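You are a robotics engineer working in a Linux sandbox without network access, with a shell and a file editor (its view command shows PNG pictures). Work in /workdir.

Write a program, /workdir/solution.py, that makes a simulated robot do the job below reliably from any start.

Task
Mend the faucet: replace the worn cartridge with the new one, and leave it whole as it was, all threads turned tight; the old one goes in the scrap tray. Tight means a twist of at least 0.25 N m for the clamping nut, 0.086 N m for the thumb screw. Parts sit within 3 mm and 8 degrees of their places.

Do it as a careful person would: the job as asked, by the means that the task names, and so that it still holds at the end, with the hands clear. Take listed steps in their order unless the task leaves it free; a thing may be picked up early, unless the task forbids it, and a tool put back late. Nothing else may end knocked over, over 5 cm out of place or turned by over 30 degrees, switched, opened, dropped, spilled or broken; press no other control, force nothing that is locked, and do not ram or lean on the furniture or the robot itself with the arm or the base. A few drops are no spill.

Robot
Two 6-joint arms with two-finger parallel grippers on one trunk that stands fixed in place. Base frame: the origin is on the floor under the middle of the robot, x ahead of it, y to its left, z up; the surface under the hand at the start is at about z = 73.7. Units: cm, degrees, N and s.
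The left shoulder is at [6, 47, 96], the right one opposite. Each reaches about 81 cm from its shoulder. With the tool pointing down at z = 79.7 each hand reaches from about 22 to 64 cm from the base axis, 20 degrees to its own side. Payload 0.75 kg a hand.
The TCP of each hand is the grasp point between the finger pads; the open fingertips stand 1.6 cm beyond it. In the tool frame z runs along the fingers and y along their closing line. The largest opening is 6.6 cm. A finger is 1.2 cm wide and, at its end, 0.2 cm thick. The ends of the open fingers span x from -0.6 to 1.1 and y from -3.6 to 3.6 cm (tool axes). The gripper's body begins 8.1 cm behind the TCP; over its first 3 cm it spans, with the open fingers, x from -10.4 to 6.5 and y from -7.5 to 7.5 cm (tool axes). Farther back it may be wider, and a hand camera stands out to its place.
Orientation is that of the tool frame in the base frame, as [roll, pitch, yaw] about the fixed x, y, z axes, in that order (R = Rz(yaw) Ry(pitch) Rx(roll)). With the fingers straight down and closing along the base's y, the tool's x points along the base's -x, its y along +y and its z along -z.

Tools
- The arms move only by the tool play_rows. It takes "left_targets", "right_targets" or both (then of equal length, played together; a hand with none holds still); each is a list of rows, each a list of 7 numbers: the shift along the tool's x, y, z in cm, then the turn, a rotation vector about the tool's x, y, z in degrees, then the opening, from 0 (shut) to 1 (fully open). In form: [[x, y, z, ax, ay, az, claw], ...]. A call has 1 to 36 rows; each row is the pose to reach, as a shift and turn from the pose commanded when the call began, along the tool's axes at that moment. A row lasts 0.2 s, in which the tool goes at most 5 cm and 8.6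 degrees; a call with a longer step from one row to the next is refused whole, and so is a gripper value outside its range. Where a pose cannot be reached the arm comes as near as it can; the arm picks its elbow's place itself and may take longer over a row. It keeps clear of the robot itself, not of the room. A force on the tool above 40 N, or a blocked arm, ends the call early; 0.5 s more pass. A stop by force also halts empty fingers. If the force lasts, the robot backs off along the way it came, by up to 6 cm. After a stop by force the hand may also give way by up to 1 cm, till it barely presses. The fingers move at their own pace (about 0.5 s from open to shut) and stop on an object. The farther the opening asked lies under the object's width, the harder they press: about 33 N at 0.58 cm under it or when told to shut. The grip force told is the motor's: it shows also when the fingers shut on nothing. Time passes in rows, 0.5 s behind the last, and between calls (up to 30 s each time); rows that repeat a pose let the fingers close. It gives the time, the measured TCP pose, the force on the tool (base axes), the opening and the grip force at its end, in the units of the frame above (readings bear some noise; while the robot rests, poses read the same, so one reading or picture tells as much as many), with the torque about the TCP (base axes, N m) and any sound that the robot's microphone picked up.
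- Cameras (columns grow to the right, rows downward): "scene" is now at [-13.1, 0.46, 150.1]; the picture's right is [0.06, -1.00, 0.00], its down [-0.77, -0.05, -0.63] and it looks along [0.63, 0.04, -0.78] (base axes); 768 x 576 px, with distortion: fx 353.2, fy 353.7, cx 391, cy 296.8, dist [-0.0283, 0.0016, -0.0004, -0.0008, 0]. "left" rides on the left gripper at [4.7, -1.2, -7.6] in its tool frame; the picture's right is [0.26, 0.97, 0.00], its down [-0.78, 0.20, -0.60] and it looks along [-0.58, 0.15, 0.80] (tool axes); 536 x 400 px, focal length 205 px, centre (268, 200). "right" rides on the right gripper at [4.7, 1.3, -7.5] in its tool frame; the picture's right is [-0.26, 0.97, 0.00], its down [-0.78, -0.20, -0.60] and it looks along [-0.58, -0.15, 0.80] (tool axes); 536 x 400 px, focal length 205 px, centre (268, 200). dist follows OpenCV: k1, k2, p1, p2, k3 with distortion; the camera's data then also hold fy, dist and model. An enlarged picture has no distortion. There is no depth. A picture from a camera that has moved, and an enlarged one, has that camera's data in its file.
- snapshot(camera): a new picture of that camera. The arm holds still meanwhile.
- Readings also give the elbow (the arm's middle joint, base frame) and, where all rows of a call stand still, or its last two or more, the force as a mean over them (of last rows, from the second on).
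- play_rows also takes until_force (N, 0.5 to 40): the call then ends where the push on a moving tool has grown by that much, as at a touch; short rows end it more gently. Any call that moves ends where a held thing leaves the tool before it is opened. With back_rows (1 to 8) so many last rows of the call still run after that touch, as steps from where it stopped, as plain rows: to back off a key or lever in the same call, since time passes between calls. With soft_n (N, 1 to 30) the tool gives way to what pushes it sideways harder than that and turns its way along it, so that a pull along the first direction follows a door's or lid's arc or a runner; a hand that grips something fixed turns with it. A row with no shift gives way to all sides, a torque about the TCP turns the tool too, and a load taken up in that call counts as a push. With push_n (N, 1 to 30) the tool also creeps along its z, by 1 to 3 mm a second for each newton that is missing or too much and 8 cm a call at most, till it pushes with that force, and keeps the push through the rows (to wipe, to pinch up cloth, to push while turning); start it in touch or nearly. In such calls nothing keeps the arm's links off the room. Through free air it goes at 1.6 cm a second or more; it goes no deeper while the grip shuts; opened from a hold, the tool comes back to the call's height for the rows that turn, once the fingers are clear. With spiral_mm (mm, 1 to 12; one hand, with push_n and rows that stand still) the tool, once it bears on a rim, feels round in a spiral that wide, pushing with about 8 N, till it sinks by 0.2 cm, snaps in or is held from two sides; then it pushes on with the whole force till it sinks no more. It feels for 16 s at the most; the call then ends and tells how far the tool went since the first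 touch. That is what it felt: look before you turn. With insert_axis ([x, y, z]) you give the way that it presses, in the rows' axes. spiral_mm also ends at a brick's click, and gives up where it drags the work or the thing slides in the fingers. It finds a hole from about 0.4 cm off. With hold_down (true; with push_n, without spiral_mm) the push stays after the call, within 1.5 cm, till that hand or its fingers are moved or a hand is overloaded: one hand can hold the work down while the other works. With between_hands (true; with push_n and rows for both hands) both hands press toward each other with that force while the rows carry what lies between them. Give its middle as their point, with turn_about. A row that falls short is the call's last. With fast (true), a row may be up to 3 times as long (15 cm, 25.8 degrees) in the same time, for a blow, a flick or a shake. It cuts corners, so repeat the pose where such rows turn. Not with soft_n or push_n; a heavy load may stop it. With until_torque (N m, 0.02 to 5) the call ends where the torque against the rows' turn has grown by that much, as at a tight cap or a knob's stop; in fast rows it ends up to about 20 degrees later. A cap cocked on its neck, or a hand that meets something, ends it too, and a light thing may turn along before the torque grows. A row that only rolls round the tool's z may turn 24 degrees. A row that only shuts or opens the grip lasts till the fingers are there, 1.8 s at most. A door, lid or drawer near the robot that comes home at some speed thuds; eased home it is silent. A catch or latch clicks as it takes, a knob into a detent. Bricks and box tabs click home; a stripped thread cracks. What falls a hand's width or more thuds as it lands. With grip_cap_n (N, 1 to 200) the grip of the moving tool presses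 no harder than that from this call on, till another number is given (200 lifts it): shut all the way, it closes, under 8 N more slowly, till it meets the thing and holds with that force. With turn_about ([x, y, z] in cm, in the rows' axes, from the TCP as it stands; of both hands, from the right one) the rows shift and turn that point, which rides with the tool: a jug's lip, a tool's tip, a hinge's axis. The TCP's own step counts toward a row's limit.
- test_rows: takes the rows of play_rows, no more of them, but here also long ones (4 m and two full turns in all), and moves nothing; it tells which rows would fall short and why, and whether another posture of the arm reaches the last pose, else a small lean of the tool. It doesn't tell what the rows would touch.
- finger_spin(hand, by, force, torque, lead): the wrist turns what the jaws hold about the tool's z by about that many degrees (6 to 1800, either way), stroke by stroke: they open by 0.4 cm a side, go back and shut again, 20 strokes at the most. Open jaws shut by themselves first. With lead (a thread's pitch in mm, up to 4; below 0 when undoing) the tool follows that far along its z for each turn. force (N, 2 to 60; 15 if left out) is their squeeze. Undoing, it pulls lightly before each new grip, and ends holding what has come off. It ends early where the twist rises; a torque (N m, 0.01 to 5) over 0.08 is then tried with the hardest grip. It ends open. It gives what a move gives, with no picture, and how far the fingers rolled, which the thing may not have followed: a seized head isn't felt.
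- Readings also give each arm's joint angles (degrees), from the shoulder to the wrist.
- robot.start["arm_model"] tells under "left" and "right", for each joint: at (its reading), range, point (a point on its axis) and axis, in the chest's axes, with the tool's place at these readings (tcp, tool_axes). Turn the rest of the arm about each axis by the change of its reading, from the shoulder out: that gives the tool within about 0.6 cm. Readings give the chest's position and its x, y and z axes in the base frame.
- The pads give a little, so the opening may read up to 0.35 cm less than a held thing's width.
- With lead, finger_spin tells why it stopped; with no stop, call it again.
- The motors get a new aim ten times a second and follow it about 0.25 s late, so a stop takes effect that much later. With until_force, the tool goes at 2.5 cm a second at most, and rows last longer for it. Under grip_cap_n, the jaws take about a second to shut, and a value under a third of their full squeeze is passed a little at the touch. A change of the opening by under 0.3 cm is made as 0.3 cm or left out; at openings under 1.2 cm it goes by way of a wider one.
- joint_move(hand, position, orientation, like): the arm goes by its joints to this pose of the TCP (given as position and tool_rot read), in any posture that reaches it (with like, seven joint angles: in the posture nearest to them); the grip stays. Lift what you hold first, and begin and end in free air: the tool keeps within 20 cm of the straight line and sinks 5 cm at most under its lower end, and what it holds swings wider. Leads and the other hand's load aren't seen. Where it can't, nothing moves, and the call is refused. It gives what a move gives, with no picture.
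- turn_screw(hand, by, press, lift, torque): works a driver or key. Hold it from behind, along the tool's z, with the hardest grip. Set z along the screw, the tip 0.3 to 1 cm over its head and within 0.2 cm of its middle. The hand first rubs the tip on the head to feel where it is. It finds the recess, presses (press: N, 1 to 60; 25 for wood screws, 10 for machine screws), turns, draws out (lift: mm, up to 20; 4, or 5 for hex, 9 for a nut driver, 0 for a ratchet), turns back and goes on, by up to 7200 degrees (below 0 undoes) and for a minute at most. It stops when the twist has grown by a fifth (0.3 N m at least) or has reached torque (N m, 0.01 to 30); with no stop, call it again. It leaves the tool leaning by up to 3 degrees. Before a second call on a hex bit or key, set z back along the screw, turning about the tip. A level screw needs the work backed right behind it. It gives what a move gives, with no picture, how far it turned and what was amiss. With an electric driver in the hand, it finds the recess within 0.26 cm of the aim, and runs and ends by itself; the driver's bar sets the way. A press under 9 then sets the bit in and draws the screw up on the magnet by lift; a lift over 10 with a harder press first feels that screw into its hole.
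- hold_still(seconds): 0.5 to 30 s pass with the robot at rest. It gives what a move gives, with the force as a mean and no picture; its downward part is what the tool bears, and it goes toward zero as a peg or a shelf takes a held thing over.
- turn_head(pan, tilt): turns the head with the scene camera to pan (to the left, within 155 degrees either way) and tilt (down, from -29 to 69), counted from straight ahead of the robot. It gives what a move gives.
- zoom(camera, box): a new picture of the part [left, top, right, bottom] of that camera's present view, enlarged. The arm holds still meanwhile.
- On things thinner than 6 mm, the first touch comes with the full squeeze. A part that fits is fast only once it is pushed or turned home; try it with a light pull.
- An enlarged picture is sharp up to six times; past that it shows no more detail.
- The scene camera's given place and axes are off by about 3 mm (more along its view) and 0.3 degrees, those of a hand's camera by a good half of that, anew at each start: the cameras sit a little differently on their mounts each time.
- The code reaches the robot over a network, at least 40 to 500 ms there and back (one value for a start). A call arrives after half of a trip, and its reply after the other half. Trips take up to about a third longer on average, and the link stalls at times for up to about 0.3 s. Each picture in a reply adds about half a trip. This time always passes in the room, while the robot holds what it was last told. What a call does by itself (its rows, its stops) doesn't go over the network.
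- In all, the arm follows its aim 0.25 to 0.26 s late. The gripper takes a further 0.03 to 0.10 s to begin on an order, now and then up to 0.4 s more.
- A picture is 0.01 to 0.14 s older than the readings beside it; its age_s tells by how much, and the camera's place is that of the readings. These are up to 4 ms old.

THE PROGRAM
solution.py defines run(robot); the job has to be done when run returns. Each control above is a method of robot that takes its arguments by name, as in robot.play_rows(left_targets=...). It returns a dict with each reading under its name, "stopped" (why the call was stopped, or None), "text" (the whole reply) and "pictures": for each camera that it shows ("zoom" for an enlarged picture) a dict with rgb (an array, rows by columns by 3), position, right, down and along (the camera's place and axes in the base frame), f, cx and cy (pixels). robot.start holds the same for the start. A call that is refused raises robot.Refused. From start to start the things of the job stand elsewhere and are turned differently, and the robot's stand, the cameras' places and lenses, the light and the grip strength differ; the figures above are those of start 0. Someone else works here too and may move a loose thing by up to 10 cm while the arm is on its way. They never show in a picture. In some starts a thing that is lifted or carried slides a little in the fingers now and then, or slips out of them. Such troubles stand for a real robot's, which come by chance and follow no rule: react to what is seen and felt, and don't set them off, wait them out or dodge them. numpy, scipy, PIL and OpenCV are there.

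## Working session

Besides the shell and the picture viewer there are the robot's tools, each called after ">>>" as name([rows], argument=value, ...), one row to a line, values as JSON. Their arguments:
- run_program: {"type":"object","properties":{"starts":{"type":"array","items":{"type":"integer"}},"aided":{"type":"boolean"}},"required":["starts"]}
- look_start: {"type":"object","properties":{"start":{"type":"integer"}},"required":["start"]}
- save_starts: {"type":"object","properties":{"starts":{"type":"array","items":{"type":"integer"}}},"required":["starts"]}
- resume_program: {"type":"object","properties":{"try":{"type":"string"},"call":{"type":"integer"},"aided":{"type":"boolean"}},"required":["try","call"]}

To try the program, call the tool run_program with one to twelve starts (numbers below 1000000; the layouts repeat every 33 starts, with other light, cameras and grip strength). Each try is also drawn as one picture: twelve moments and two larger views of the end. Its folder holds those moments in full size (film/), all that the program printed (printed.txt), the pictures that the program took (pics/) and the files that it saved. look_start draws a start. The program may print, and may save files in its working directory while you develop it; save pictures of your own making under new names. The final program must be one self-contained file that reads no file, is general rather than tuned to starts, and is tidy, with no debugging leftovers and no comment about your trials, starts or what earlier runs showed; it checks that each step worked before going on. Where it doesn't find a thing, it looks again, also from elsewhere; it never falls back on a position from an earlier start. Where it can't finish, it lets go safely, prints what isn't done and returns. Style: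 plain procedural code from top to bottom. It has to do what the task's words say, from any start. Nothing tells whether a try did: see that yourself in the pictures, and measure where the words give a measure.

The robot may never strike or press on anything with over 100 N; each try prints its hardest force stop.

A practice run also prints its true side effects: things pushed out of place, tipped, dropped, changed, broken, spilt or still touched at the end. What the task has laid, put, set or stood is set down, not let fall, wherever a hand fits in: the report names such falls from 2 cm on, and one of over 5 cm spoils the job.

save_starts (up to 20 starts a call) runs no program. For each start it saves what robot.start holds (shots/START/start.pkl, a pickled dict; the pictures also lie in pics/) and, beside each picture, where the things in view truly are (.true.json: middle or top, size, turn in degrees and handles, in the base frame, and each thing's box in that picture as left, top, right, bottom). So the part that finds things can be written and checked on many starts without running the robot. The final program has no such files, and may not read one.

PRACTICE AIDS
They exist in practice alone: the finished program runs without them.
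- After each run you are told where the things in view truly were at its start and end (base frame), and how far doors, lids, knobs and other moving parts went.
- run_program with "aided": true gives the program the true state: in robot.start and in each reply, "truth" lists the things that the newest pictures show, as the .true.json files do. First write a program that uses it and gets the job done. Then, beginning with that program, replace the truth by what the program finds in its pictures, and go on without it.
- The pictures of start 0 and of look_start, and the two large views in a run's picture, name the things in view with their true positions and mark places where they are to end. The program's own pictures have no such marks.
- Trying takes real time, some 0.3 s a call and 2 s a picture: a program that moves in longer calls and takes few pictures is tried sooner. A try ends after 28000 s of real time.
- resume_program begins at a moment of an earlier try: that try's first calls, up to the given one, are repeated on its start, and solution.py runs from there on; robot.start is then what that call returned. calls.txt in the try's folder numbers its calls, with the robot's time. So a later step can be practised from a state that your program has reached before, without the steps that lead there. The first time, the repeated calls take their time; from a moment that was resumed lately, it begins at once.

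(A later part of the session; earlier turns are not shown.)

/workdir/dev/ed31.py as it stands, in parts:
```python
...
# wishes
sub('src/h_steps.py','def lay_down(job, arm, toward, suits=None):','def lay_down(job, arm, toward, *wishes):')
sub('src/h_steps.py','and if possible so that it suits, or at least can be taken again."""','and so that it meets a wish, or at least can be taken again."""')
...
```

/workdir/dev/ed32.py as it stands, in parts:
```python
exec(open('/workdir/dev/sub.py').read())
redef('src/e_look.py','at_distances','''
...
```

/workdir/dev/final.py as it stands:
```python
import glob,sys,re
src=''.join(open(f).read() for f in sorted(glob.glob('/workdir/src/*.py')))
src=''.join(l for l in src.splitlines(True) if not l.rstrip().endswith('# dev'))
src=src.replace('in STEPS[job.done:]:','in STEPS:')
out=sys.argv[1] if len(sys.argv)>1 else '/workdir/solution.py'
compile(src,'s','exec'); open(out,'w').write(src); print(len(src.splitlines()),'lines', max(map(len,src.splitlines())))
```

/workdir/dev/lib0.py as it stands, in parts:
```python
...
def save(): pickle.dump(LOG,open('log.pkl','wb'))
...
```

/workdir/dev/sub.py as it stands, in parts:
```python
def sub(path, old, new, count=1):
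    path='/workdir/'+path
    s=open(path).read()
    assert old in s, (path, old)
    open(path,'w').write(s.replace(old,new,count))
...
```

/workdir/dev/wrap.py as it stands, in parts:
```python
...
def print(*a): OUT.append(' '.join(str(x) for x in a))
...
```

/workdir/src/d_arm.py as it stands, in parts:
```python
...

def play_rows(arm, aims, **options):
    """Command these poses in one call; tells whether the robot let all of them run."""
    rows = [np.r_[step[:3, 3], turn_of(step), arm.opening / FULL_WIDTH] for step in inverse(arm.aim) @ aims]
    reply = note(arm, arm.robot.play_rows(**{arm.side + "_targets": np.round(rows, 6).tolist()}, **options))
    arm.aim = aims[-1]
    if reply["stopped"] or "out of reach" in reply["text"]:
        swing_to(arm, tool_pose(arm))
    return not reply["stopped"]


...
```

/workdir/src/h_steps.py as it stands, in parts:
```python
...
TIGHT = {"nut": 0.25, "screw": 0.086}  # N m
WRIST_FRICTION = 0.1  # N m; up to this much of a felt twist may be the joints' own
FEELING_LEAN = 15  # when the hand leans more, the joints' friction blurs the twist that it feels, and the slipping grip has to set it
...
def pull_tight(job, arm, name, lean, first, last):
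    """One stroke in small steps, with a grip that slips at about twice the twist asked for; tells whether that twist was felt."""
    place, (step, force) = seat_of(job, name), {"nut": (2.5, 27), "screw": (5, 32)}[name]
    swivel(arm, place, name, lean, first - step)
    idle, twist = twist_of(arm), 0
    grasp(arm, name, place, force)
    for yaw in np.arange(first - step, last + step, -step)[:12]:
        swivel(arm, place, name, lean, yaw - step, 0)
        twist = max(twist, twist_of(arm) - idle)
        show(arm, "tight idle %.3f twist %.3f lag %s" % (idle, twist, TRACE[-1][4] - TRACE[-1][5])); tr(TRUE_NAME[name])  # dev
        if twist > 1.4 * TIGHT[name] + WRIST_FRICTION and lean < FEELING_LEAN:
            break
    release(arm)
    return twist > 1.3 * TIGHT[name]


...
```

```bash
cd /workdir && cat > dev/st11.py <<'E'
import glob,re,sys
for d in sorted(glob.glob('/workdir/runs/0[4-9]*_start*')):
    if not any(d.split('/')[-1].startswith(a) for a in sys.argv[3:]): continue
    try: txt=open(d+'/dev.txt').read()
    except Exception: continue
    n=sys.argv[1]
    if 'tighten '+n not in txt: continue
    seg=txt[txt.index('tighten '+n):]
    if n=='nut' and 'install dome' in seg: seg=seg[:seg.index('install dome')]
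    m=re.findall(r'strokes \w+ (-?\d+) (-?\d+) (-?\d+)',seg)
    if not m or int(m[0][0])<int(sys.argv[2]): continue
    L=seg.split('\n'); last=None; s=''; T=0; tw=0
    for a,b in zip(L,L[1:]):
        k=re.match(r'\s+true (thumb screw|clamping nut) \[[^\]]*\] (\S+)',b)
        if 'MISHAP' in a: s+=' !'
        if not k: continue
        y=float(k.group(2)); adv=0 if last is None else (last-y+30)%360-30; last=y
        if '] in ' in a:
            if tw: s+=' T%d(%.2f)'%(T,tw); T=0; tw=0
            s+=' %d'%adv
        if '] tight ' in a: T+=adv; tw=float(a.split()[5])+1e-6
    print(d.split('/')[-1],m[0][0],'stroke',int(m[0][2])-int(m[0][1]),s,'T%d(%.2f)'%(T,tw))
E
python3 dev/st11.py screw 15 046 053 07; python3 dev/st11.py nut 15 046 053 07
```

```text
046_start48 38 stroke 90  0 90 90 91 89 89 91 89 89 91 89 86 4 0 T11(0.13)
046_start58 44 stroke 80  0 82 79 87 82 78 85 78 82 81 80 85 82 19 1 0 T22(0.17)
053_start4 25 stroke 100  104 91 98 102 92 98 102 91 92 93 106 11 0 T12(0.14)
053_start48 38 stroke 90  87 90 90 90 90 90 91 90 89 91 90 85 2 2 T12(0.13)
070_start333 58 stroke 70  69 69 68 65 72 66 67 69 66 67 66 70 68 66 68 53 7 1 T11(0.27)
071_start2005 18 stroke 100  100 97 99 99 96 99 99 97 103 95 99 7 1 T14(0.18)
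071_start2073 18 stroke 100  89 103 98 93 92 93 101 94 92 99 101 37 0 T15(0.14)
074_start2073 18 stroke 100  101 98 104 96 91 106 95 100 101 96 82 7 1 T13(0.19)
074_start48 32 stroke 80  78 72 85 83 76 82 78 82 83 79 79 80 81 52 ! 3 1 0 T12(0.22)
074_start58 44 stroke 85  79 86 89 87 85 81 86 89 89 88 84 85 49 1 0 T12(0.07) 2 0 T1(0.06)
075_start48 32 stroke 80  79 79 82 80 81 78 81 82 80 81 74 85 75 55 3 8 T4(0.21)
075_start58 44 stroke 90  84 86 89 89 89 91 90 89 90 91 91 85 ! 8 9 0 ! T9(0.29) 0 T1(0.23)
077_start333 58 stroke 70  66 70 70 70 66 66 66 70 70 67 68 65 69 66 66 60 0 3 T14(0.12)
077_start48 32 stroke 80  85 77 83 79 82 80 81 84 84 81 81 82 79 22 3 1 T10(0.17)
077_start58 44 stroke 90  ! 93 89 91 90 89 92 90 86 92 90 91 76 6 1 T13(0.13)
046_start4 18 stroke 80  ! 80 78 77 81 75 82 79 78 80 78 80 77 77 60 4 0 T3(0.56)
046_start48 32 stroke 80  80 82 76 80 78 82 76 81 76 84 75 81 76 55 3 1 T5(0.50)
046_start58 44 stroke 85  79 88 88 89 91 89 84 79 87 88 89 87 43 2 1 T6(0.37)
053_start4 18 stroke 80  80 86 80 81 80 78 80 78 78 80 80 77 86 40 1 2 T6(0.58)
053_start48 32 stroke 80  81 75 82 80 81 81 78 81 78 80 76 81 77 41 1 2 T2(0.46)
070_start333 50 stroke 50  46 43 45 44 46 46 45 46 45 45 45 45 44 46 45 44 46 45 44 45 45 46 43 44 6 T8(0.33)
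071_start2005 18 stroke 120  120 119 116 115 116 121 120 113 112 75 1 T6(0.49)
071_start2073 18 stroke 120  123 113 116 117 124 114 113 112 110 43 1 T4(0.53)
074_start2073 18 stroke 110  ! 111 110 111 111 111 102 112 113 112 90 2 2 T4(0.61)
074_start48 32 stroke 90  90 91 90 92 91 91 90 89 92 88 90 88 6 1 T6(0.58)
074_start58 38 stroke 80  76 77 81 80 78 77 80 78 80 81 76 69 88 46 1 0 T6(0.41)
075_start48 32 stroke 90  92 91 91 91 90 90 89 90 92 90 90 84 2 1 T5(0.64)
075_start58 38 stroke 80  70 72 70 73 80 70 69 68 78 75 68 72 67 82 67 2 T5(0.45)
077_start333 50 stroke 60  ! 64 64 63 53 60 56 60 62 55 63 60 55 62 59 59 61 53 59 16 1 1 T2(0.52)
077_start48 32 stroke 90  ! 88 89 90 91 90 89 90 90 91 89 90 90 38 1 T4(0.39)
077_start58 38 stroke 80  82 75 76 80 69 83 73 70 88 88 70 85 73 66 38 3 T7(0.47)
```

```bash
cd /workdir && python3 - <<'E'
exec(open('/workdir/dev/sub.py').read())
sub('src/h_steps.py','''    return twist > 1.3 * TIGHT[name]
''','''    return twist > (1.3 * TIGHT[name] if lean < FEELING_LEAN else TIGHT[name] + WRIST_FRICTION)
''')
E
rm -rf src_backup_9; cp -r src src_backup_9; python3 dev/final.py && cp solution.py tmp/final_v3.py; grep -n "# dev\|TRUTH\|truth\|open(\|tell(\|show(" solution.py | head
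```

```text
1700 lines 159
```

>>> run_program(starts=[352,353,354,355,356,357,358,359,360,361,362])

```text
start 352: the program ran to its end; ended at 1172 s after 614 calls; force stops 0; side effects: none; picture: runs/079_start352/film.png
truly, at the start (base frame, cm): new cartridge middle [40.2, -7.1, 77.0], turned 93.0 degrees; faucet lever middle [37.1, 15.1, 92.5], turned -86.0 degrees; dome shroud middle [40.4, 15.3, 88.9], turned -86.0 degrees; thumb screw middle [40.4, 15.3, 93.4], turned -86.0 degrees; scrap top [40.8, -16.7, 74.1], turned 4.0 degrees; scrap tray middle [40.8, -16.7, 75.1], turned 4.0 degrees; drilled block middle [24.0, 34.2, 74.8], turned -86.0 degrees
truly, at the end (base frame, cm): faucet lever middle [37.1, 15.1, 92.5], turned -87.0 degrees; dome shroud middle [40.4, 15.3, 88.9], turned -84.0 degrees; thumb screw middle [40.4, 15.3, 93.4], turned 22.0 degrees; worn cartridge middle [41.4, -16.7, 77.4], turned 90.0 degrees; scrap top [40.8, -16.7, 74.1], turned 4.0 degrees; drilled block middle [24.0, 34.2, 74.8], turned -86.0 degrees; dehumidifier switch middle [52.4, -45.0, 72.9], turned to -0.0 degrees (shut 0.0, open 50.0)
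truly, parts that move: dehumidifier switch turns from 0 (shut) to 50 (open) degrees: -0 at the start, -0 to -0 on the way, -0 at the end
Trying again: the screw is no longer where it was
The faucet is mended, and the worn cartridge is in the scrap tray.

start 353: the program ran to its end; ended at 855 s after 533 calls; force stops 0; side effects: none; picture: runs/079_start353/film.png
truly, at the start (base frame, cm): new cartridge middle [34.2, 12.5, 78.2], turned -94.0 degrees; faucet lever middle [35.7, 25.8, 93.7], turned -80.0 degrees; dome shroud middle [39.0, 26.3, 90.1], turned -80.0 degrees; thumb screw middle [39.0, 26.3, 94.6], turned -80.0 degrees; scrap top [42.4, -5.6, 75.3], turned 10.0 degrees
truly, at the end (base frame, cm): faucet lever middle [35.7, 25.8, 93.7], turned -80.0 degrees; dome shroud middle [39.0, 26.3, 90.1], turned -74.0 degrees; thumb screw middle [39.0, 26.3, 94.6], turned 161.0 degrees; worn cartridge middle [42.9, -5.7, 78.6], turned -149.0 degrees; scrap top [42.4, -5.6, 75.3], turned 10.0 degrees; drilled block middle [20.9, 43.5, 76.0], turned -80.0 degrees
The faucet is mended, and the worn cartridge is in the scrap tray.

start 354: the program ran to its end; ended at 1087 s after 684 calls; force stops 0; side effects: none; picture: runs/079_start354/film.png
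truly, at the start (base frame, cm): new cartridge middle [32.8, 3.5, 76.6], turned 149.0 degrees; faucet lever middle [35.7, 19.7, 92.0], turned -82.0 degrees; dome shroud middle [39.0, 20.1, 88.4], turned -82.0 degrees; thumb screw middle [39.0, 20.1, 93.0], turned -82.0 degrees; scrap top [41.5, -11.9, 73.7], turned 8.0 degrees; dehumidifier switch middle [54.8, -39.3, 72.5], turned to -0.0 degrees (shut 0.0, open 50.0); humidity dial middle [58.6, -62.0, 72.3], turned to 0.0 degrees (shut 0.0, open 180.0); drilled block middle [21.4, 37.9, 74.4], turned -82.0 degrees
truly, at the end (base frame, cm): faucet lever middle [35.7, 19.7, 92.0], turned -83.0 degrees; dome shroud middle [39.0, 20.1, 88.4], turned -77.0 degrees; thumb screw middle [39.0, 20.1, 93.0], turned -169.0 degrees; worn cartridge middle [43.8, -11.9, 77.0], turned -149.0 degrees; scrap top [41.5, -11.9, 73.7], turned 8.0 degrees; drilled block middle [21.4, 37.9, 74.4], turned -82.0 degrees
truly, parts that move: dehumidifier switch turns from 0 (shut) to 50 (open) degrees: -0 at the start, -0 to -0 on the way, -0 at the end; humidity dial turns from 0 (shut) to 180 (open) degrees: 0 at the start, 0 to 0 on the way, 0 at the end
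Trying again: the new cartridge slipped out of the fingers
Trying again: the new cartridge had fallen over
Trying again: the new cartridge had fallen over
The faucet is mended, and the worn cartridge is in the scrap tray.

start 355: the program ran to its end; ended at 727 s after 338 calls; force stops 0; side effects: none; picture: runs/079_start355/film.png
truly, at the start (base frame, cm): new cartridge middle [22.5, 9.4, 78.0], turned -124.0 degrees; faucet lever middle [36.2, 16.9, 93.4], turned -91.0 degrees; dome shroud middle [39.6, 16.8, 89.8], turned -91.0 degrees; thumb screw middle [39.6, 16.8, 94.4], turned -91.0 degrees; scrap top [37.1, -15.1, 75.1], turned -1.0 degrees; drilled block middle [24.9, 37.1, 75.8], turned -91.0 degrees; scrap tray middle [37.1, -15.1, 76.1], turned -1.0 degrees; leaflet middle [63.4, -4.2, 88.0], turned -90.0 degrees
truly, at the end (base frame, cm): faucet lever middle [51.3, 38.9, 76.3], turned -109.0 degrees; clamping nut middle [50.0, 49.9, 75.9], turned 165.0 degrees; dome shroud middle [36.5, 45.3, 76.4], turned -32.0 degrees; thumb screw middle [42.9, 38.0, 75.6], turned 105.0 degrees; worn cartridge middle [37.4, -14.8, 78.4], turned -89.0 degrees; scrap top [37.1, -15.1, 75.1], turned -1.0 degrees; drilled block middle [24.9, 37.1, 75.8], turned -91.0 degrees; dehumidifier switch middle [46.0, -44.3, 73.9], turned to -0.0 degrees (shut 0.0, open 50.0)
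truly, parts that move: dehumidifier switch turns from 0 (shut) to 50 (open) degrees: -0 at the start, -0 to -0 on the way, -0 at the end; humidity dial turns from 0 (shut) to 180 (open) degrees: 0 at the start, 0 to 0 on the way, 0 at the end
Trying again: the new cartridge slipped out of the fingers
Trying again: the new cartridge lies out of reach
Giving up: the new cartridge isn't to be found
Not done: install the new cartridge, tighten the nut, install the dome, install the lever, tighten the screw, straighten the lever, check_scrap the worn cartridge

start 356: the program ran to its end; ended at 1061 s after 537 calls; force stops 0; side effects: none; picture: runs/079_start356/film.png
truly, at the start (base frame, cm): new cartridge middle [31.4, 3.0, 77.2], turned 100.0 degrees; faucet lever middle [34.5, 23.0, 92.6], turned -83.0 degrees; dome shroud middle [37.8, 23.4, 89.0], turned -83.0 degrees; thumb screw middle [37.8, 23.4, 93.6], turned -83.0 degrees; scrap top [39.6, -8.6, 74.3], turned 7.0 degrees; drilled block middle [20.5, 41.5, 75.0], turned -83.0 degrees
truly, at the end (base frame, cm): faucet lever middle [34.5, 23.1, 92.6], turned -86.0 degrees; dome shroud middle [37.8, 23.4, 89.0], turned -77.0 degrees; thumb screw middle [37.8, 23.4, 93.6], turned 51.0 degrees; worn cartridge middle [40.4, -9.1, 77.6], turned -60.0 degrees; scrap top [39.6, -8.6, 74.3], turned 7.0 degrees; drilled block middle [20.5, 41.5, 75.0], turned -83.0 degrees; dehumidifier switch middle [52.5, -36.3, 73.1], turned to -0.0 degrees (shut 0.0, open 50.0)
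truly, parts that move: dehumidifier switch turns from 0 (shut) to 50 (open) degrees: -0 at the start, -0 to -0 on the way, -0 at the end
Trying again: the screw is no longer where it was
The faucet is mended, and the worn cartridge is in the scrap tray.

start 357: the program ran to its end; ended at 952 s after 582 calls; force stops 0; side effects: none; picture: runs/079_start357/film.png
truly, at the start (base frame, cm): new cartridge middle [27.9, -9.3, 77.3], turned -12.0 degrees; faucet lever middle [39.4, 10.4, 92.8], turned -101.0 degrees; dome shroud middle [42.6, 9.7, 89.2], turned -101.0 degrees; thumb screw middle [42.6, 9.7, 93.8], turned -101.0 degrees; scrap top [38.3, -13.7, 74.4], turned 92.0 degrees; scrap tray middle [38.3, -13.7, 75.4], turned 92.0 degrees; leaflet middle [60.7, -18.7, 87.3], turned -99.0 degrees
truly, at the end (base frame, cm): faucet lever middle [39.3, 10.3, 92.8], turned -101.0 degrees; dome shroud middle [42.6, 9.7, 89.2], turned -100.0 degrees; thumb screw middle [42.6, 9.7, 93.7], turned -5.0 degrees; worn cartridge middle [38.5, -14.4, 77.7], turned -150.0 degrees; scrap top [38.3, -13.7, 74.4], turned 92.0 degrees; drilled block middle [31.7, 32.2, 75.1], turned -101.0 degrees; dehumidifier switch middle [38.3, -51.6, 73.3], turned to -0.0 degrees (shut 0.0, open 50.0)
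truly, parts that move: dehumidifier switch turns from 0 (shut) to 50 (open) degrees: -0 at the start, -0 to -0 on the way, -0 at the end
The faucet is mended, and the worn cartridge is in the scrap tray.

start 358: the program ran to its end; ended at 992 s after 531 calls; force stops 0; side effects: none; picture: runs/079_start358/film.png
truly, at the start (base frame, cm): new cartridge middle [28.8, 14.8, 76.9], turned -137.0 degrees; faucet lever middle [33.8, 29.0, 92.4], turned -84.0 degrees; dome shroud middle [37.1, 29.4, 88.8], turned -84.0 degrees; thumb screw middle [37.1, 29.4, 93.4], turned -84.0 degrees; scrap top [41.7, 9.7, 74.0], turned -112.0 degrees; humidity dial middle [53.3, -53.5, 72.6], turned to 0.0 degrees (shut 0.0, open 180.0); dehumidifier switch middle [50.5, -30.6, 72.9], turned to -0.0 degrees (shut 0.0, open 50.0)
truly, at the end (base frame, cm): faucet lever middle [33.8, 29.0, 92.4], turned -85.0 degrees; dome shroud middle [37.1, 29.4, 88.8], turned -83.0 degrees; thumb screw middle [37.1, 29.4, 93.4], turned 179.0 degrees; worn cartridge middle [42.3, 9.2, 77.3], turned -104.0 degrees; scrap top [41.7, 9.7, 74.0], turned -112.0 degrees; drilled block middle [20.2, 47.8, 74.7], turned -84.0 degrees; humidity dial middle [53.3, -53.5, 72.6], turned to 0.0 degrees (shut 0.0, open 180.0)
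truly, parts that move: humidity dial turns from 0 (shut) to 180 (open) degrees: 0 at the start, 0 to 0 on the way, 0 at the end; dehumidifier switch turns from 0 (shut) to 50 (open) degrees: -0 at the start, -0 to -0 on the way, -0 at the end
The faucet is mended, and the worn cartridge is in the scrap tray.

start 359: the program ran to its end; ended at 1081 s after 644 calls; force stops 0; side effects: none; picture: runs/079_start359/film.png
truly, at the start (base frame, cm): new cartridge middle [43.4, -1.6, 76.4], turned -123.0 degrees; faucet lever middle [40.9, 15.1, 91.9], turned -80.0 degrees; dome shroud middle [44.1, 15.6, 88.3], turned -80.0 degrees; thumb screw middle [44.1, 15.6, 92.9], turned -80.0 degrees; scrap top [47.5, -16.2, 73.5], turned 10.0 degrees; drilled block middle [26.0, 32.9, 74.2], turned -80.0 degrees; scrap tray middle [47.5, -16.2, 74.5], turned 10.0 degrees
truly, at the end (base frame, cm): faucet lever middle [40.8, 15.1, 91.9], turned -81.0 degrees; dome shroud middle [44.1, 15.6, 88.3], turned -77.0 degrees; thumb screw middle [44.1, 15.6, 92.9], turned -51.0 degrees; worn cartridge middle [46.2, -15.5, 75.0], turned -121.0 degrees; scrap top [47.5, -16.4, 73.5], turned 10.0 degrees; drilled block middle [26.0, 32.9, 74.2], turned -80.0 degrees
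truly, parts that move: dehumidifier switch turns from 0 (shut) to 50 (open) degrees: -0 at the start, -0 to -0 on the way, -0 at the end
Trying again: the worn cartridge slipped out of the fingers
Trying again: something holds the hand up
Trying again: the lever is no longer where it was
The faucet is mended, and the worn cartridge is in the scrap tray.

start 360: the program ran to its end; ended at 892 s after 537 calls; force stops 0; side effects: none; picture: runs/079_start360/film.png
truly, at the start (base frame, cm): new cartridge middle [31.3, 4.4, 76.7], turned 120.0 degrees; faucet lever middle [33.1, 21.8, 92.1], turned -88.0 degrees; dome shroud middle [36.4, 21.9, 88.6], turned -88.0 degrees; thumb screw middle [36.4, 21.9, 93.1], turned -88.0 degrees; scrap top [35.4, -10.2, 73.8], turned 2.0 degrees; dehumidifier switch middle [45.7, -38.9, 72.6], turned to -0.0 degrees (shut 0.0, open 50.0); humidity dial middle [47.0, -61.9, 72.4], turned to 0.0 degrees (shut 0.0, open 180.0); drilled block middle [20.9, 41.4, 74.5], turned -88.0 degrees
truly, at the end (base frame, cm): faucet lever middle [33.1, 21.7, 92.1], turned -89.0 degrees; dome shroud middle [36.4, 21.9, 88.6], turned -88.0 degrees; thumb screw middle [36.4, 21.9, 93.1], turned 153.0 degrees; worn cartridge middle [36.1, -10.5, 77.1], turned -150.0 degrees; scrap top [35.4, -10.2, 73.8], turned 2.0 degrees; drilled block middle [20.9, 41.4, 74.5], turned -88.0 degrees; humidity dial middle [47.0, -61.9, 72.4], turned to 0.0 degrees (shut 0.0, open 180.0)
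truly, parts that move: dehumidifier switch turns from 0 (shut) to 50 (open) degrees: -0 at the start, -0 to -0 on the way, -0 at the end; humidity dial turns from 0 (shut) to 180 (open) degrees: 0 at the start, 0 to 0 on the way, 0 at the end
The faucet is mended, and the worn cartridge is in the scrap tray.

start 361: the program ran to its end; ended at 1563 s after 729 calls; force stops 0; side effects: none; picture: runs/079_start361/film.png
truly, at the start (base frame, cm): new cartridge middle [30.1, -5.5, 77.1], turned 110.0 degrees; faucet lever middle [39.7, 4.1, 92.6], turned -99.0 degrees; dome shroud middle [43.0, 3.6, 89.0], turned -99.0 degrees; thumb screw middle [43.0, 3.6, 93.6], turned -99.0 degrees; scrap top [35.8, -27.7, 74.2], turned -9.0 degrees; scrap tray middle [35.8, -27.7, 75.2], turned -9.0 degrees; drilled block middle [31.5, 25.7, 74.9], turned -99.0 degrees
truly, at the end (base frame, cm): faucet lever middle [39.7, 4.1, 92.6], turned -101.0 degrees; dome shroud middle [43.0, 3.6, 89.0], turned -96.0 degrees; thumb screw middle [43.0, 3.6, 93.6], turned -40.0 degrees; worn cartridge middle [36.3, -27.6, 77.5], turned -104.0 degrees; scrap top [35.8, -27.7, 74.2], turned -9.0 degrees; scrap tray middle [35.8, -27.7, 75.2], turned -9.0 degrees; drilled block middle [31.5, 25.7, 74.9], turned -99.0 degrees
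truly, parts that move: dehumidifier switch turns from 0 (shut) to 50 (open) degrees: -0 at the start, -0 to -0 on the way, -0 at the end
The faucet is mended, and the worn cartridge is in the scrap tray.

start 362: the program ran to its end; ended at 1173 s after 574 calls; force stops 0; side effects: none; picture: runs/079_start362/film.png
truly, at the start (base frame, cm): new cartridge middle [44.0, -3.5, 78.3], turned -154.0 degrees; faucet lever middle [37.8, 13.2, 93.7], turned -96.0 degrees; dome shroud middle [41.1, 12.9, 90.1], turned -96.0 degrees; thumb screw middle [41.1, 12.9, 94.7], turned -96.0 degrees; scrap top [31.5, -15.3, 75.4], turned -82.0 degrees; scrap tray middle [31.5, -15.3, 76.4], turned -82.0 degrees; drilled block middle [28.1, 34.3, 76.1], turned -96.0 degrees; leaflet middle [63.3, -10.4, 88.2], turned -94.0 degrees
truly, at the end (base frame, cm): faucet lever middle [37.7, 13.2, 93.7], turned -96.0 degrees; dome shroud middle [41.1, 12.9, 90.1], turned -93.0 degrees; thumb screw middle [41.1, 12.9, 94.7], turned 168.0 degrees; worn cartridge middle [32.2, -15.2, 78.7], turned 105.0 degrees; scrap top [31.5, -15.3, 75.4], turned -82.0 degrees; drilled block middle [28.1, 34.3, 76.1], turned -96.0 degrees; dehumidifier switch middle [42.5, -48.5, 74.2], turned to -0.0 degrees (shut 0.0, open 50.0)
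truly, parts that move: dehumidifier switch turns from 0 (shut) to 50 (open) degrees: -0 at the start, -0 to -0 on the way, -0 at the end
The faucet is mended, and the worn cartridge is in the scrap tray.
```

View /workdir/runs/079_start355/film.png

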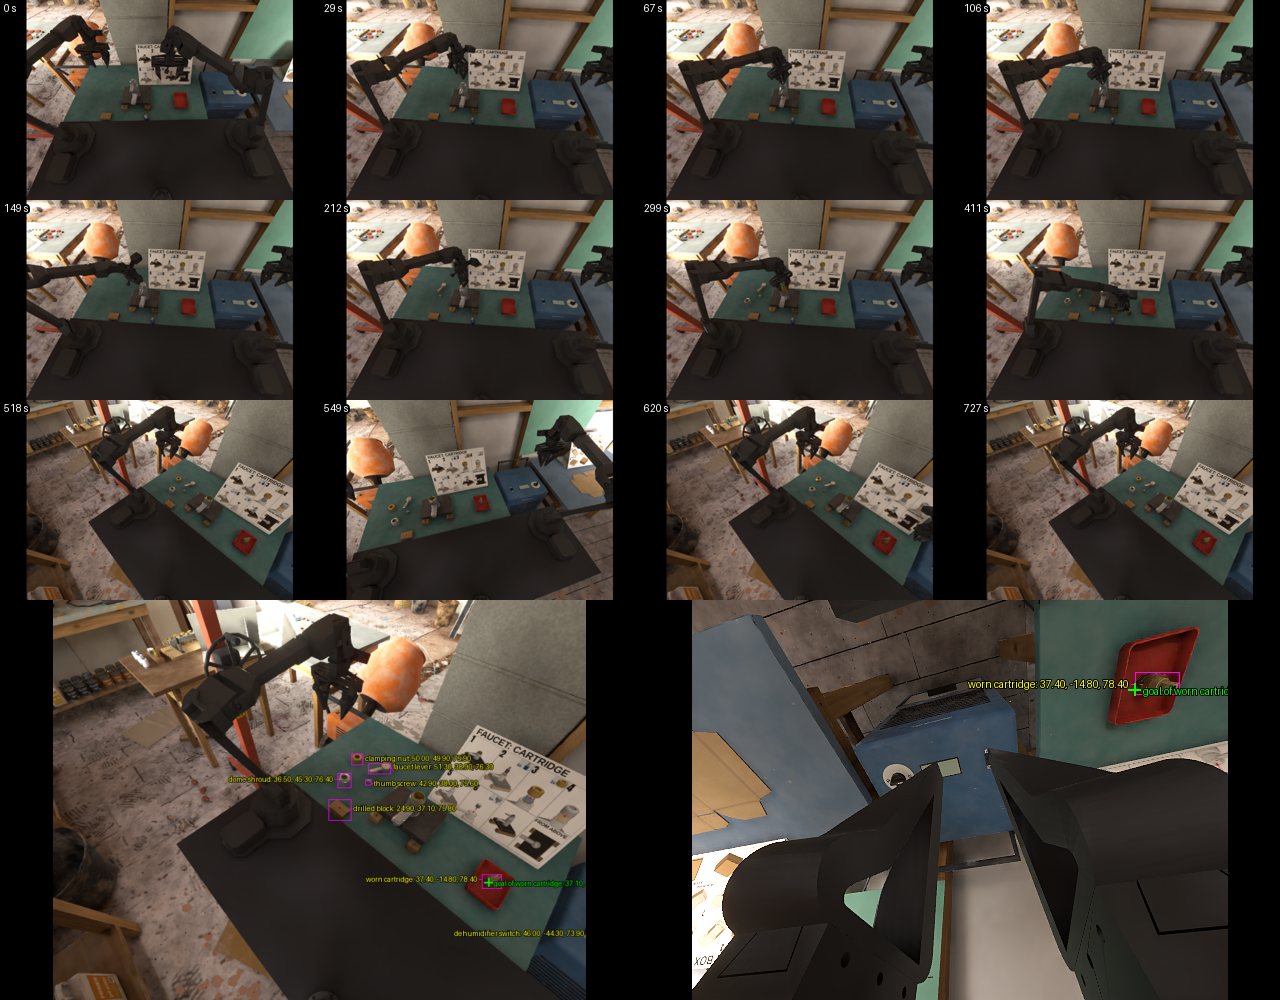

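```bash
cd /workdir && cut -c1-100 runs/079_start355/calls.txt | awk '$1>195' | awk '{printf "%s:%s ", $1, $4}' | sed 's/play_rows/p/g'; echo; ls runs/079_start355/pics | grep png | tail -70 | tr '\n' ' '; sed -n 100,235p src/f_find.py
```

```text
196:p 197:p 198:p 199:p 200:p 201:zoom 202:p 203:zoom 204:p 205:p 206:p 207:p 208:p 209:p 210:p 211:p 212:snapshot 213:p 214:snapshot 215:p 216:snapshot 217:p 218:p 219:zoom 220:p 221:p 222:p 223:zoom 224:p 225:p 226:p 227:zoom 228:p 229:zoom 230:snapshot 231:p 232:p 233:p 234:p 235:p 236:p 237:p 238:p 239:p 240:zoom 241:p 242:p 243:p 244:zoom 245:p 246:p 247:p 248:zoom 249:p 250:joint_move 251:p 252:p 253:turn_head 254:snapshot 255:zoom 256:turn_head 257:snapshot 258:zoom 259:turn_head 260:snapshot 261:zoom 262:p 263:snapshot 264:zoom 265:p 266:snapshot 267:zoom 268:zoom 269:zoom 270:p 271:turn_head 272:snapshot 273:zoom 274:turn_head 275:snapshot 276:zoom 277:turn_head 278:snapshot 279:zoom 280:p 281:snapshot 282:zoom 283:zoom 284:p 285:snapshot 286:zoom 287:zoom 288:zoom 289:p 290:snapshot 291:zoom 292:p 293:snapshot 294:p 295:snapshot 296:p 297:snapshot 298:zoom 299:zoom 300:p 301:p 302:snapshot 303:p 304:p 305:snapshot 306:p 307:p 308:snapshot 309:p 310:snapshot 311:zoom 312:p 313:snapshot 314:p 315:p 316:snapshot 317:p 318:p 319:snapshot 320:p 321:p 322:snapshot 323:p 324:p 325:snapshot 326:p 327:p 328:snapshot 329:p 330:p 331:snapshot 332:p 333:p 334:snapshot 335:p 336:p 337:snapshot 338:p 
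113_left.png 122_zoom.png 124_zoom.png 135_left.png 143_zoom.png 145_zoom.png 158_left.png 206_left.png 215_zoom.png 217_zoom.png 227_left.png 239_zoom.png 241_zoom.png 251_right.png 254_right.png 256_right.png 259_zoom.png 263_zoom.png 267_zoom.png 270_zoom.png 271_right.png 282_zoom.png 286_zoom.png 290_zoom.png 296_scene.png 297_zoom.png 299_scene.png 300_zoom.png 302_scene.png 303_zoom.png 305_left.png 306_zoom.png 308_left.png 309_zoom.png 310_zoom.png 311_zoom.png 315_scene.png 316_zoom.png 318_scene.png 319_zoom.png 321_scene.png 322_zoom.png 324_left.png 325_zoom.png 326_zoom.png 328_left.png 329_zoom.png 330_zoom.png 331_zoom.png 333_left.png 334_zoom.png 337_left.png 339_left.png 341_left.png 342_zoom.png 343_zoom.png 346_left.png 350_right.png 353_left.png 355_left.png 356_zoom.png 358_left.png 362_right.png 365_left.png 368_right.png 371_left.png 375_right.png 378_left.png 381_right.png 384_left.png             return upright(apply(pose, UP * 8) - UP * 8, yaw_of(pose))
    return None


def on_level(view, pose, point, level):
    """A pose moved along the line of sight till this point of it lies on the level."""
    ray = point - view.camera[:3, 3]
    return frame(ray * (level - point[2]) / ray[2]) @ pose


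def find_leaflet(job, view):
    faucet = inverse(view.camera) @ job.faucet
    poses = [faucet @ upright([x, y, 0], yaw) for x in (12, 20, 28) for y in range(-30, 31, 10) for yaw in range(-24, 25, 2)]
    pose, support = search(view.picture, LEAFLET, poses, 40, [5, 5, 5, 1, 1, 3], covers_in(job, view))
    pose = view.camera @ pose
    print("leaflet %.2f" % support)  # dev
    return on_level(view, upright(pose[:3, 3], yaw_of(pose)), pose[:3, 3], job.faucet[2, 3]) if support > 0.5 else None


def map_table(job, view):
    """Where the view shows bare table, and points round whatever else lies on it."""
    colours, seen = top_view(view, job.faucet[2, 3], covers_in(job, view))
    usual = job.bare if job.bare is not None else np.linalg.norm(GRID[..., :2] - job.faucet[:2, 3], axis=2) < 28
    alike = np.linalg.norm(hues_against(colours, seen & usual), axis=2) < 0.17
    bare = ndimage.binary_opening(ndimage.median_filter(seen & alike, 3), iterations=2)
    other = ndimage.binary_opening(seen & ~bare, iterations=3)
    return bare, GRID[other & ndimage.binary_dilation(bare)] + UP * (job.faucet[2, 3] + 2.3)


def tray_votes(job, view):
    """For each cell: 1 where the view shows the tray's red, -1 where it shows the table."""
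    colours, seen = top_view(view, job.faucet[2, 3] + 1.5, [cover for cover in covers_in(job, view) if cover[0] is not TRAY])
    red = seen & (colours[..., 0] - colours[..., 1] > 0.7) & (colours[..., 1] - colours[..., 2] < 0.35)
    return 1.0 * red - (seen & (np.linalg.norm(hues_against(colours, seen & job.bare & ~red), axis=2) < 0.2) & ~red)


def find_tray(job, view):
    found = rectangles(tray_votes(job, view) * table_area(job), (6.7, 5.2), 1)
    return raised(found[0], job.faucet[2, 3]) if found else None


def within_tray(job, points, margin):
    return (abs(apply(inverse(job.tray), points)[..., :2]) < np.array([6.5, 5]) - margin).all(axis=-1)


def tray_is_there(job, view):
    votes = tray_votes(job, view)[within_tray(job, GRID, 1)]
    print("tray votes", (votes < 0).sum(), (votes > 0).sum(), len(votes))  # dev
    return (votes < 0).sum() <= 0.12 * (votes > 0).sum()


def table_area(job):
    """The cells over the table, with the strip that the robot's plinth hides from its head."""
    cells = np.argwhere(job.bare)
    hull = cv2.convexHull(np.vstack([cells, cells[cells[:, 0] < cells[:, 0].min() + 4] - [16, 0]])[:, ::-1].astype(np.int32))
    return cv2.fillConvexPoly(np.zeros(job.bare.shape, np.uint8), hull, 1) > 0


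def odd_spots(job, view, name):
    """Places on the table, the stand and the tray where something small stands out, as (how much, place)."""
    spots, covers = [], covers_in(job, view)
    high_covers = [([piece for piece in shape if not any(piece is low for low in STAND[:3] + TRAY)], pose) for shape, pose in covers]
    for pose, height, half in ((job.faucet, 0, None), (job.faucet, 6.13, (7.5, 10)), (job.tray, 0.4, (6.5, 5))):
        level = pose[2, 3] + height
        colours, seen = top_view(view, level + 1.2, high_covers if half else covers)
        if half:
            area = seen = seen & (abs(apply(inverse(pose), GRID)[..., :2]) < np.array(half) - 0.5).all(axis=2)
            hues = hues_against(colours, seen)
            odd = colours[..., 1] - (np.median(colours[seen][:, 1]) if seen.any() else 0) > 0.4
        else:
            area, hues = table_area(job), hues_against(colours, seen & job.bare)
            odd = np.linalg.norm(hues, axis=2) > 0.2
        patches = ndimage.label(seen & (hues[..., 1] > 0.3 if name == "new cartridge" else odd))[0]
        mask = (np.bincount(patches.ravel())[patches] * CELL ** 2 < 150).astype(np.float32)
        peaks = ndimage.gaussian_filter(mask, 2.2) - 1.3 * ndimage.gaussian_filter(mask, 7)
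        found = np.argwhere((peaks == ndimage.maximum_filter(peaks, 9)) & (peaks > 0.05) & area)
        spots += [(peaks[i, j], GRID[i, j] + UP * level) for i, j in found]
    return spots


def resting_poses(name, place):
    """The poses in which a part can rest with its bulk over this place."""
    poses = []
    for tip, roll in RESTS[name]:
        for yaw in (0,) if name in ROUND and tip != 90 else range(0, 360, 15):
            pose = frame(axes=turn([0, 0, yaw]) @ turn([0, tip, 0]) @ turn([0, 0, roll]))
            poses.append(frame(place - [*apply(pose, UP * 1.5)[:2], points_of(SHAPE[name], pose)[:, 2].min()]) @ pose)
    return poses


def perched_poses(job, name):
    """The poses in which a part can have come to rest on the faucet, short of its seat."""
    tips = [np.eye(3)] + [turn(15 * turn([0, 0, way])[0]) for way in range(0, 360, 45)]
    yaws = (0,) if name in ROUND else range(0, 360, 15)
    return [seat_of(job, name) @ frame(UP * height, tip) @ upright(0, yaw) for height in (1, 2.5, 4, 5.5) for tip in tips for yaw in yaws]


def match_part(job, view, name, poses):
    back = inverse(view.camera)
    shape, poses, covers = SHAPE[name], [back @ pose for pose in poses], covers_in(job, view)
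    picture = close_up(job.robot, view.name, view.whole, np.vstack([points_of(shape, pose) for pose in poses]), 20)
    pose, support = search(picture, shape, poses, 56, [1, 1, 1, 3, 3, 8], covers, (0, 0, 1.5), 10)
    if 0.35 < support < 0.6:
        tips = [pose @ turned(np.eye(4), [x, y, 0], UP * 1.5) for x in (-12, 0, 12) for y in (-12, 0, 12)]
        propped, its_support = search(picture, shape, tips, 16, [1, 1, 1, 8, 8, 8], covers, (0, 0, 1.5), 5)
        if its_support - 0.08 > support:
            pose, support = propped, its_support - 0.08
    support *= min(1, 0.3 + len(outline(picture, shape, pose, covers)) / (len(outline(picture, shape, pose)) + 1))
    keep(picture, SHAPE[name], pose, covers, "%s %.2f" % (name, support)); print("   match", name, "%.2f" % support, (view.camera @ pose)[:3, 3])  # dev
    return view.camera @ pose, support


def find_part(job, view, name):
    """The pose of a loose part in this view, or None; a match counts for less far from its last place, or where one has misled before."""
    def way_to(place):
        return length((place - job.last_seen[name])[:2])

    spots = sorted(odd_spots(job, view, name), key=lambda spot: way_to(spot[1]) / 150 - spot[0])
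    print("   spots", [(round(float(a), 2), b) for a, b in spots[:8]])  # dev
    choices = [resting_poses(name, place) for _, place in spots[:8]]
    if fell_on_faucet(job, name):
        choices.append(perched_poses(job, name))
    best = (None, 0.48)
    for poses in choices:
        pose, support = match_part(job, view, name, poses)
        doubt = max(way_to(pose[:3, 3]) - 30, 0) / 150 + 0.15 * sum(length(pose[:3, 3] - lead) < 2.5 for lead in job.leads)
        best = max(best, (pose, support - doubt), key=lambda item: item[1])
        if best[1] > 0.6:
            break
    return best[0]


def fell_on_faucet(job, name):
    return length((job.last_seen[name] - job.faucet[:3, 3])[:2]) < 7
```

```bash
cd /workdir && python3 - <<'E'
from PIL import Image, ImageDraw
d='runs/079_start355/pics/'
n=['282_zoom','286_zoom','290_zoom','305_left','308_left','309_zoom','311_zoom','324_left','328_left']
W=Image.new('RGB',(3*480,3*358))
for i,k in enumerate(n):
    im=Image.open(d+k+'.png').convert('RGB').resize((480,358)); ImageDraw.Draw(im).text((4,4),k,fill='yellow'); W.paste(im,(i%3*480,i//3*358))
W.save('tmp/m355.png')
E
sed -n 246,253p runs/079_start355/calls.txt | cut -c1-200; sed -n 150,254p src/g_plan.py | grep -n "def travel" -B32 -A22 | cut -d- -f2- | cut -c1-170
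```

```text
246 495.8 s play_rows
247 498.0 s play_rows
248 498.4 s zoom
249 501.2 s play_rows
250 502.2 s joint_move
251 504.0 s play_rows
252 510.1 s play_rows
253 511.5 s turn_head
    tipped = raised(tipped, -points_of(shape, tipped)[:, 2].min())
    gaps = np.minimum(ndimage.distance_transform_edt(job.bare) * CELL + 1, KDTree(points[:, :2]).query(GRID[..., :2])[0])
    places, rooms = GRID[::3, ::3].reshape(-1, 3) + UP * job.faucet[2, 3], gaps[::3, ::3].ravel()
    costs = np.linalg.norm((places - toward)[:, :2], axis=1) / 10 + 50 / np.clip(rooms, 1, 9)
    for index in (index for index in costs.argsort() if rooms[index] > (6 if tilt else 3)):
        facing = heading_to(arm, places[index]) - yaw_of(tipped @ inverse(arm.hold)) + 180
        poses = [upright(places[index], facing + yaw) @ tipped for yaw in range(-120, 121, 30)]
        poses = [pose for pose in poses if reaches(arm, pose @ inverse(arm.hold)) and at_places(gaps, points_of(shape, pose)).min() > 1.5]
        choices = [easiest(job, arm, arm.held, inverse(arm.hold), [pose], points) for pose in poses]
        for effort, pose in sorted(choices, key=lambda item: item[0])[:3]:
            if effort < 7:
                rooms[np.linalg.norm(places - places[index], axis=1) < 4] = 0
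                yield pose


def no_lower_than(arm, pose, level):
    """The pose raised to this level, and drawn in or bent as far as the arm's length and joints then ask."""
    pose, inward = raised(pose, max(level - pose[2, 3], 0)), np.r_[arm.shoulder[:2] - pose[:2, 3], 0]
    while angles_for(arm, pose)[2] < 15:
        pose = frame(0.3 * inward / length(inward)) @ pose
    return true_pose(arm, np.clip(angles_for(arm, pose), arm.limits[0] + 3, arm.limits[1] - 3), arm.errors)


def way_across(arm, start, goal, level):
    """The tool's way by the joints from over the start to over the goal, no lower than this level."""
    ends = [no_lower_than(arm, pose, level) for pose in (start, goal)]
    first, last = (angles_for(arm, pose) for pose in ends)
    count = int(max(length((ends[1] - ends[0])[:3, 3]) / 3, abs(last - first).max() / 12) * (2 if arm.held else 1)) + 2
    shares = (1 - np.cos(np.linspace(0, np.pi, count + 1))) / 2
    return [no_lower_than(arm, true_pose(arm, first + (last - first) * share, arm.errors), level) for share in shares]


33:def travel(job, arm, goal):
    """Go to the goal, crossing on the lowest level that is well clear of everything; a load is carried as low as it can be."""
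    start, points = tool_pose(arm), obstacles(job)
    bodies = [(hand_shape(arm.width), np.eye(4))] + ([(SHAPE[arm.held], arm.hold)] if arm.held else [])
    floor = job.faucet[2, 3] + 7.5 + max(pose[2, 3] - points_of(shape, pose @ at)[:, 2].min() for shape, at in bodies for pose in (start, goal))

    def is_clear(pose, gap):
        return all(clearance(shape, pose @ at, points) > gap for shape, at in bodies)

    for level in floor + np.arange(22):
        across = way_across(arm, start, goal, level)
        if all(is_clear(pose, 1.5) for pose in across):
            break
    heights = np.array([pose[2, 3] for pose in [start, *across, goal]])
    for k, pose in enumerate(across if arm.held else (), 1):
        while heights[k] > floor + 0.5 and is_clear(raised(pose, heights[k] - 1 - pose[2, 3]), 2):
            heights[k] -= 1
    heights = ndimage.maximum_filter(np.minimum(np.maximum.accumulate(heights), np.maximum.accumulate(heights[::-1])[::-1]), 3)
    corners = [start, *(raised(pose, height - pose[2, 3]) for pose, height in zip(across, heights[1:])), goal]
    follow(arm, [pose for a, b in zip(corners, corners[1:]) for pose in between(a, b, 2.5 if arm.held else 3, 20)])


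def rest_pose(arm):
```

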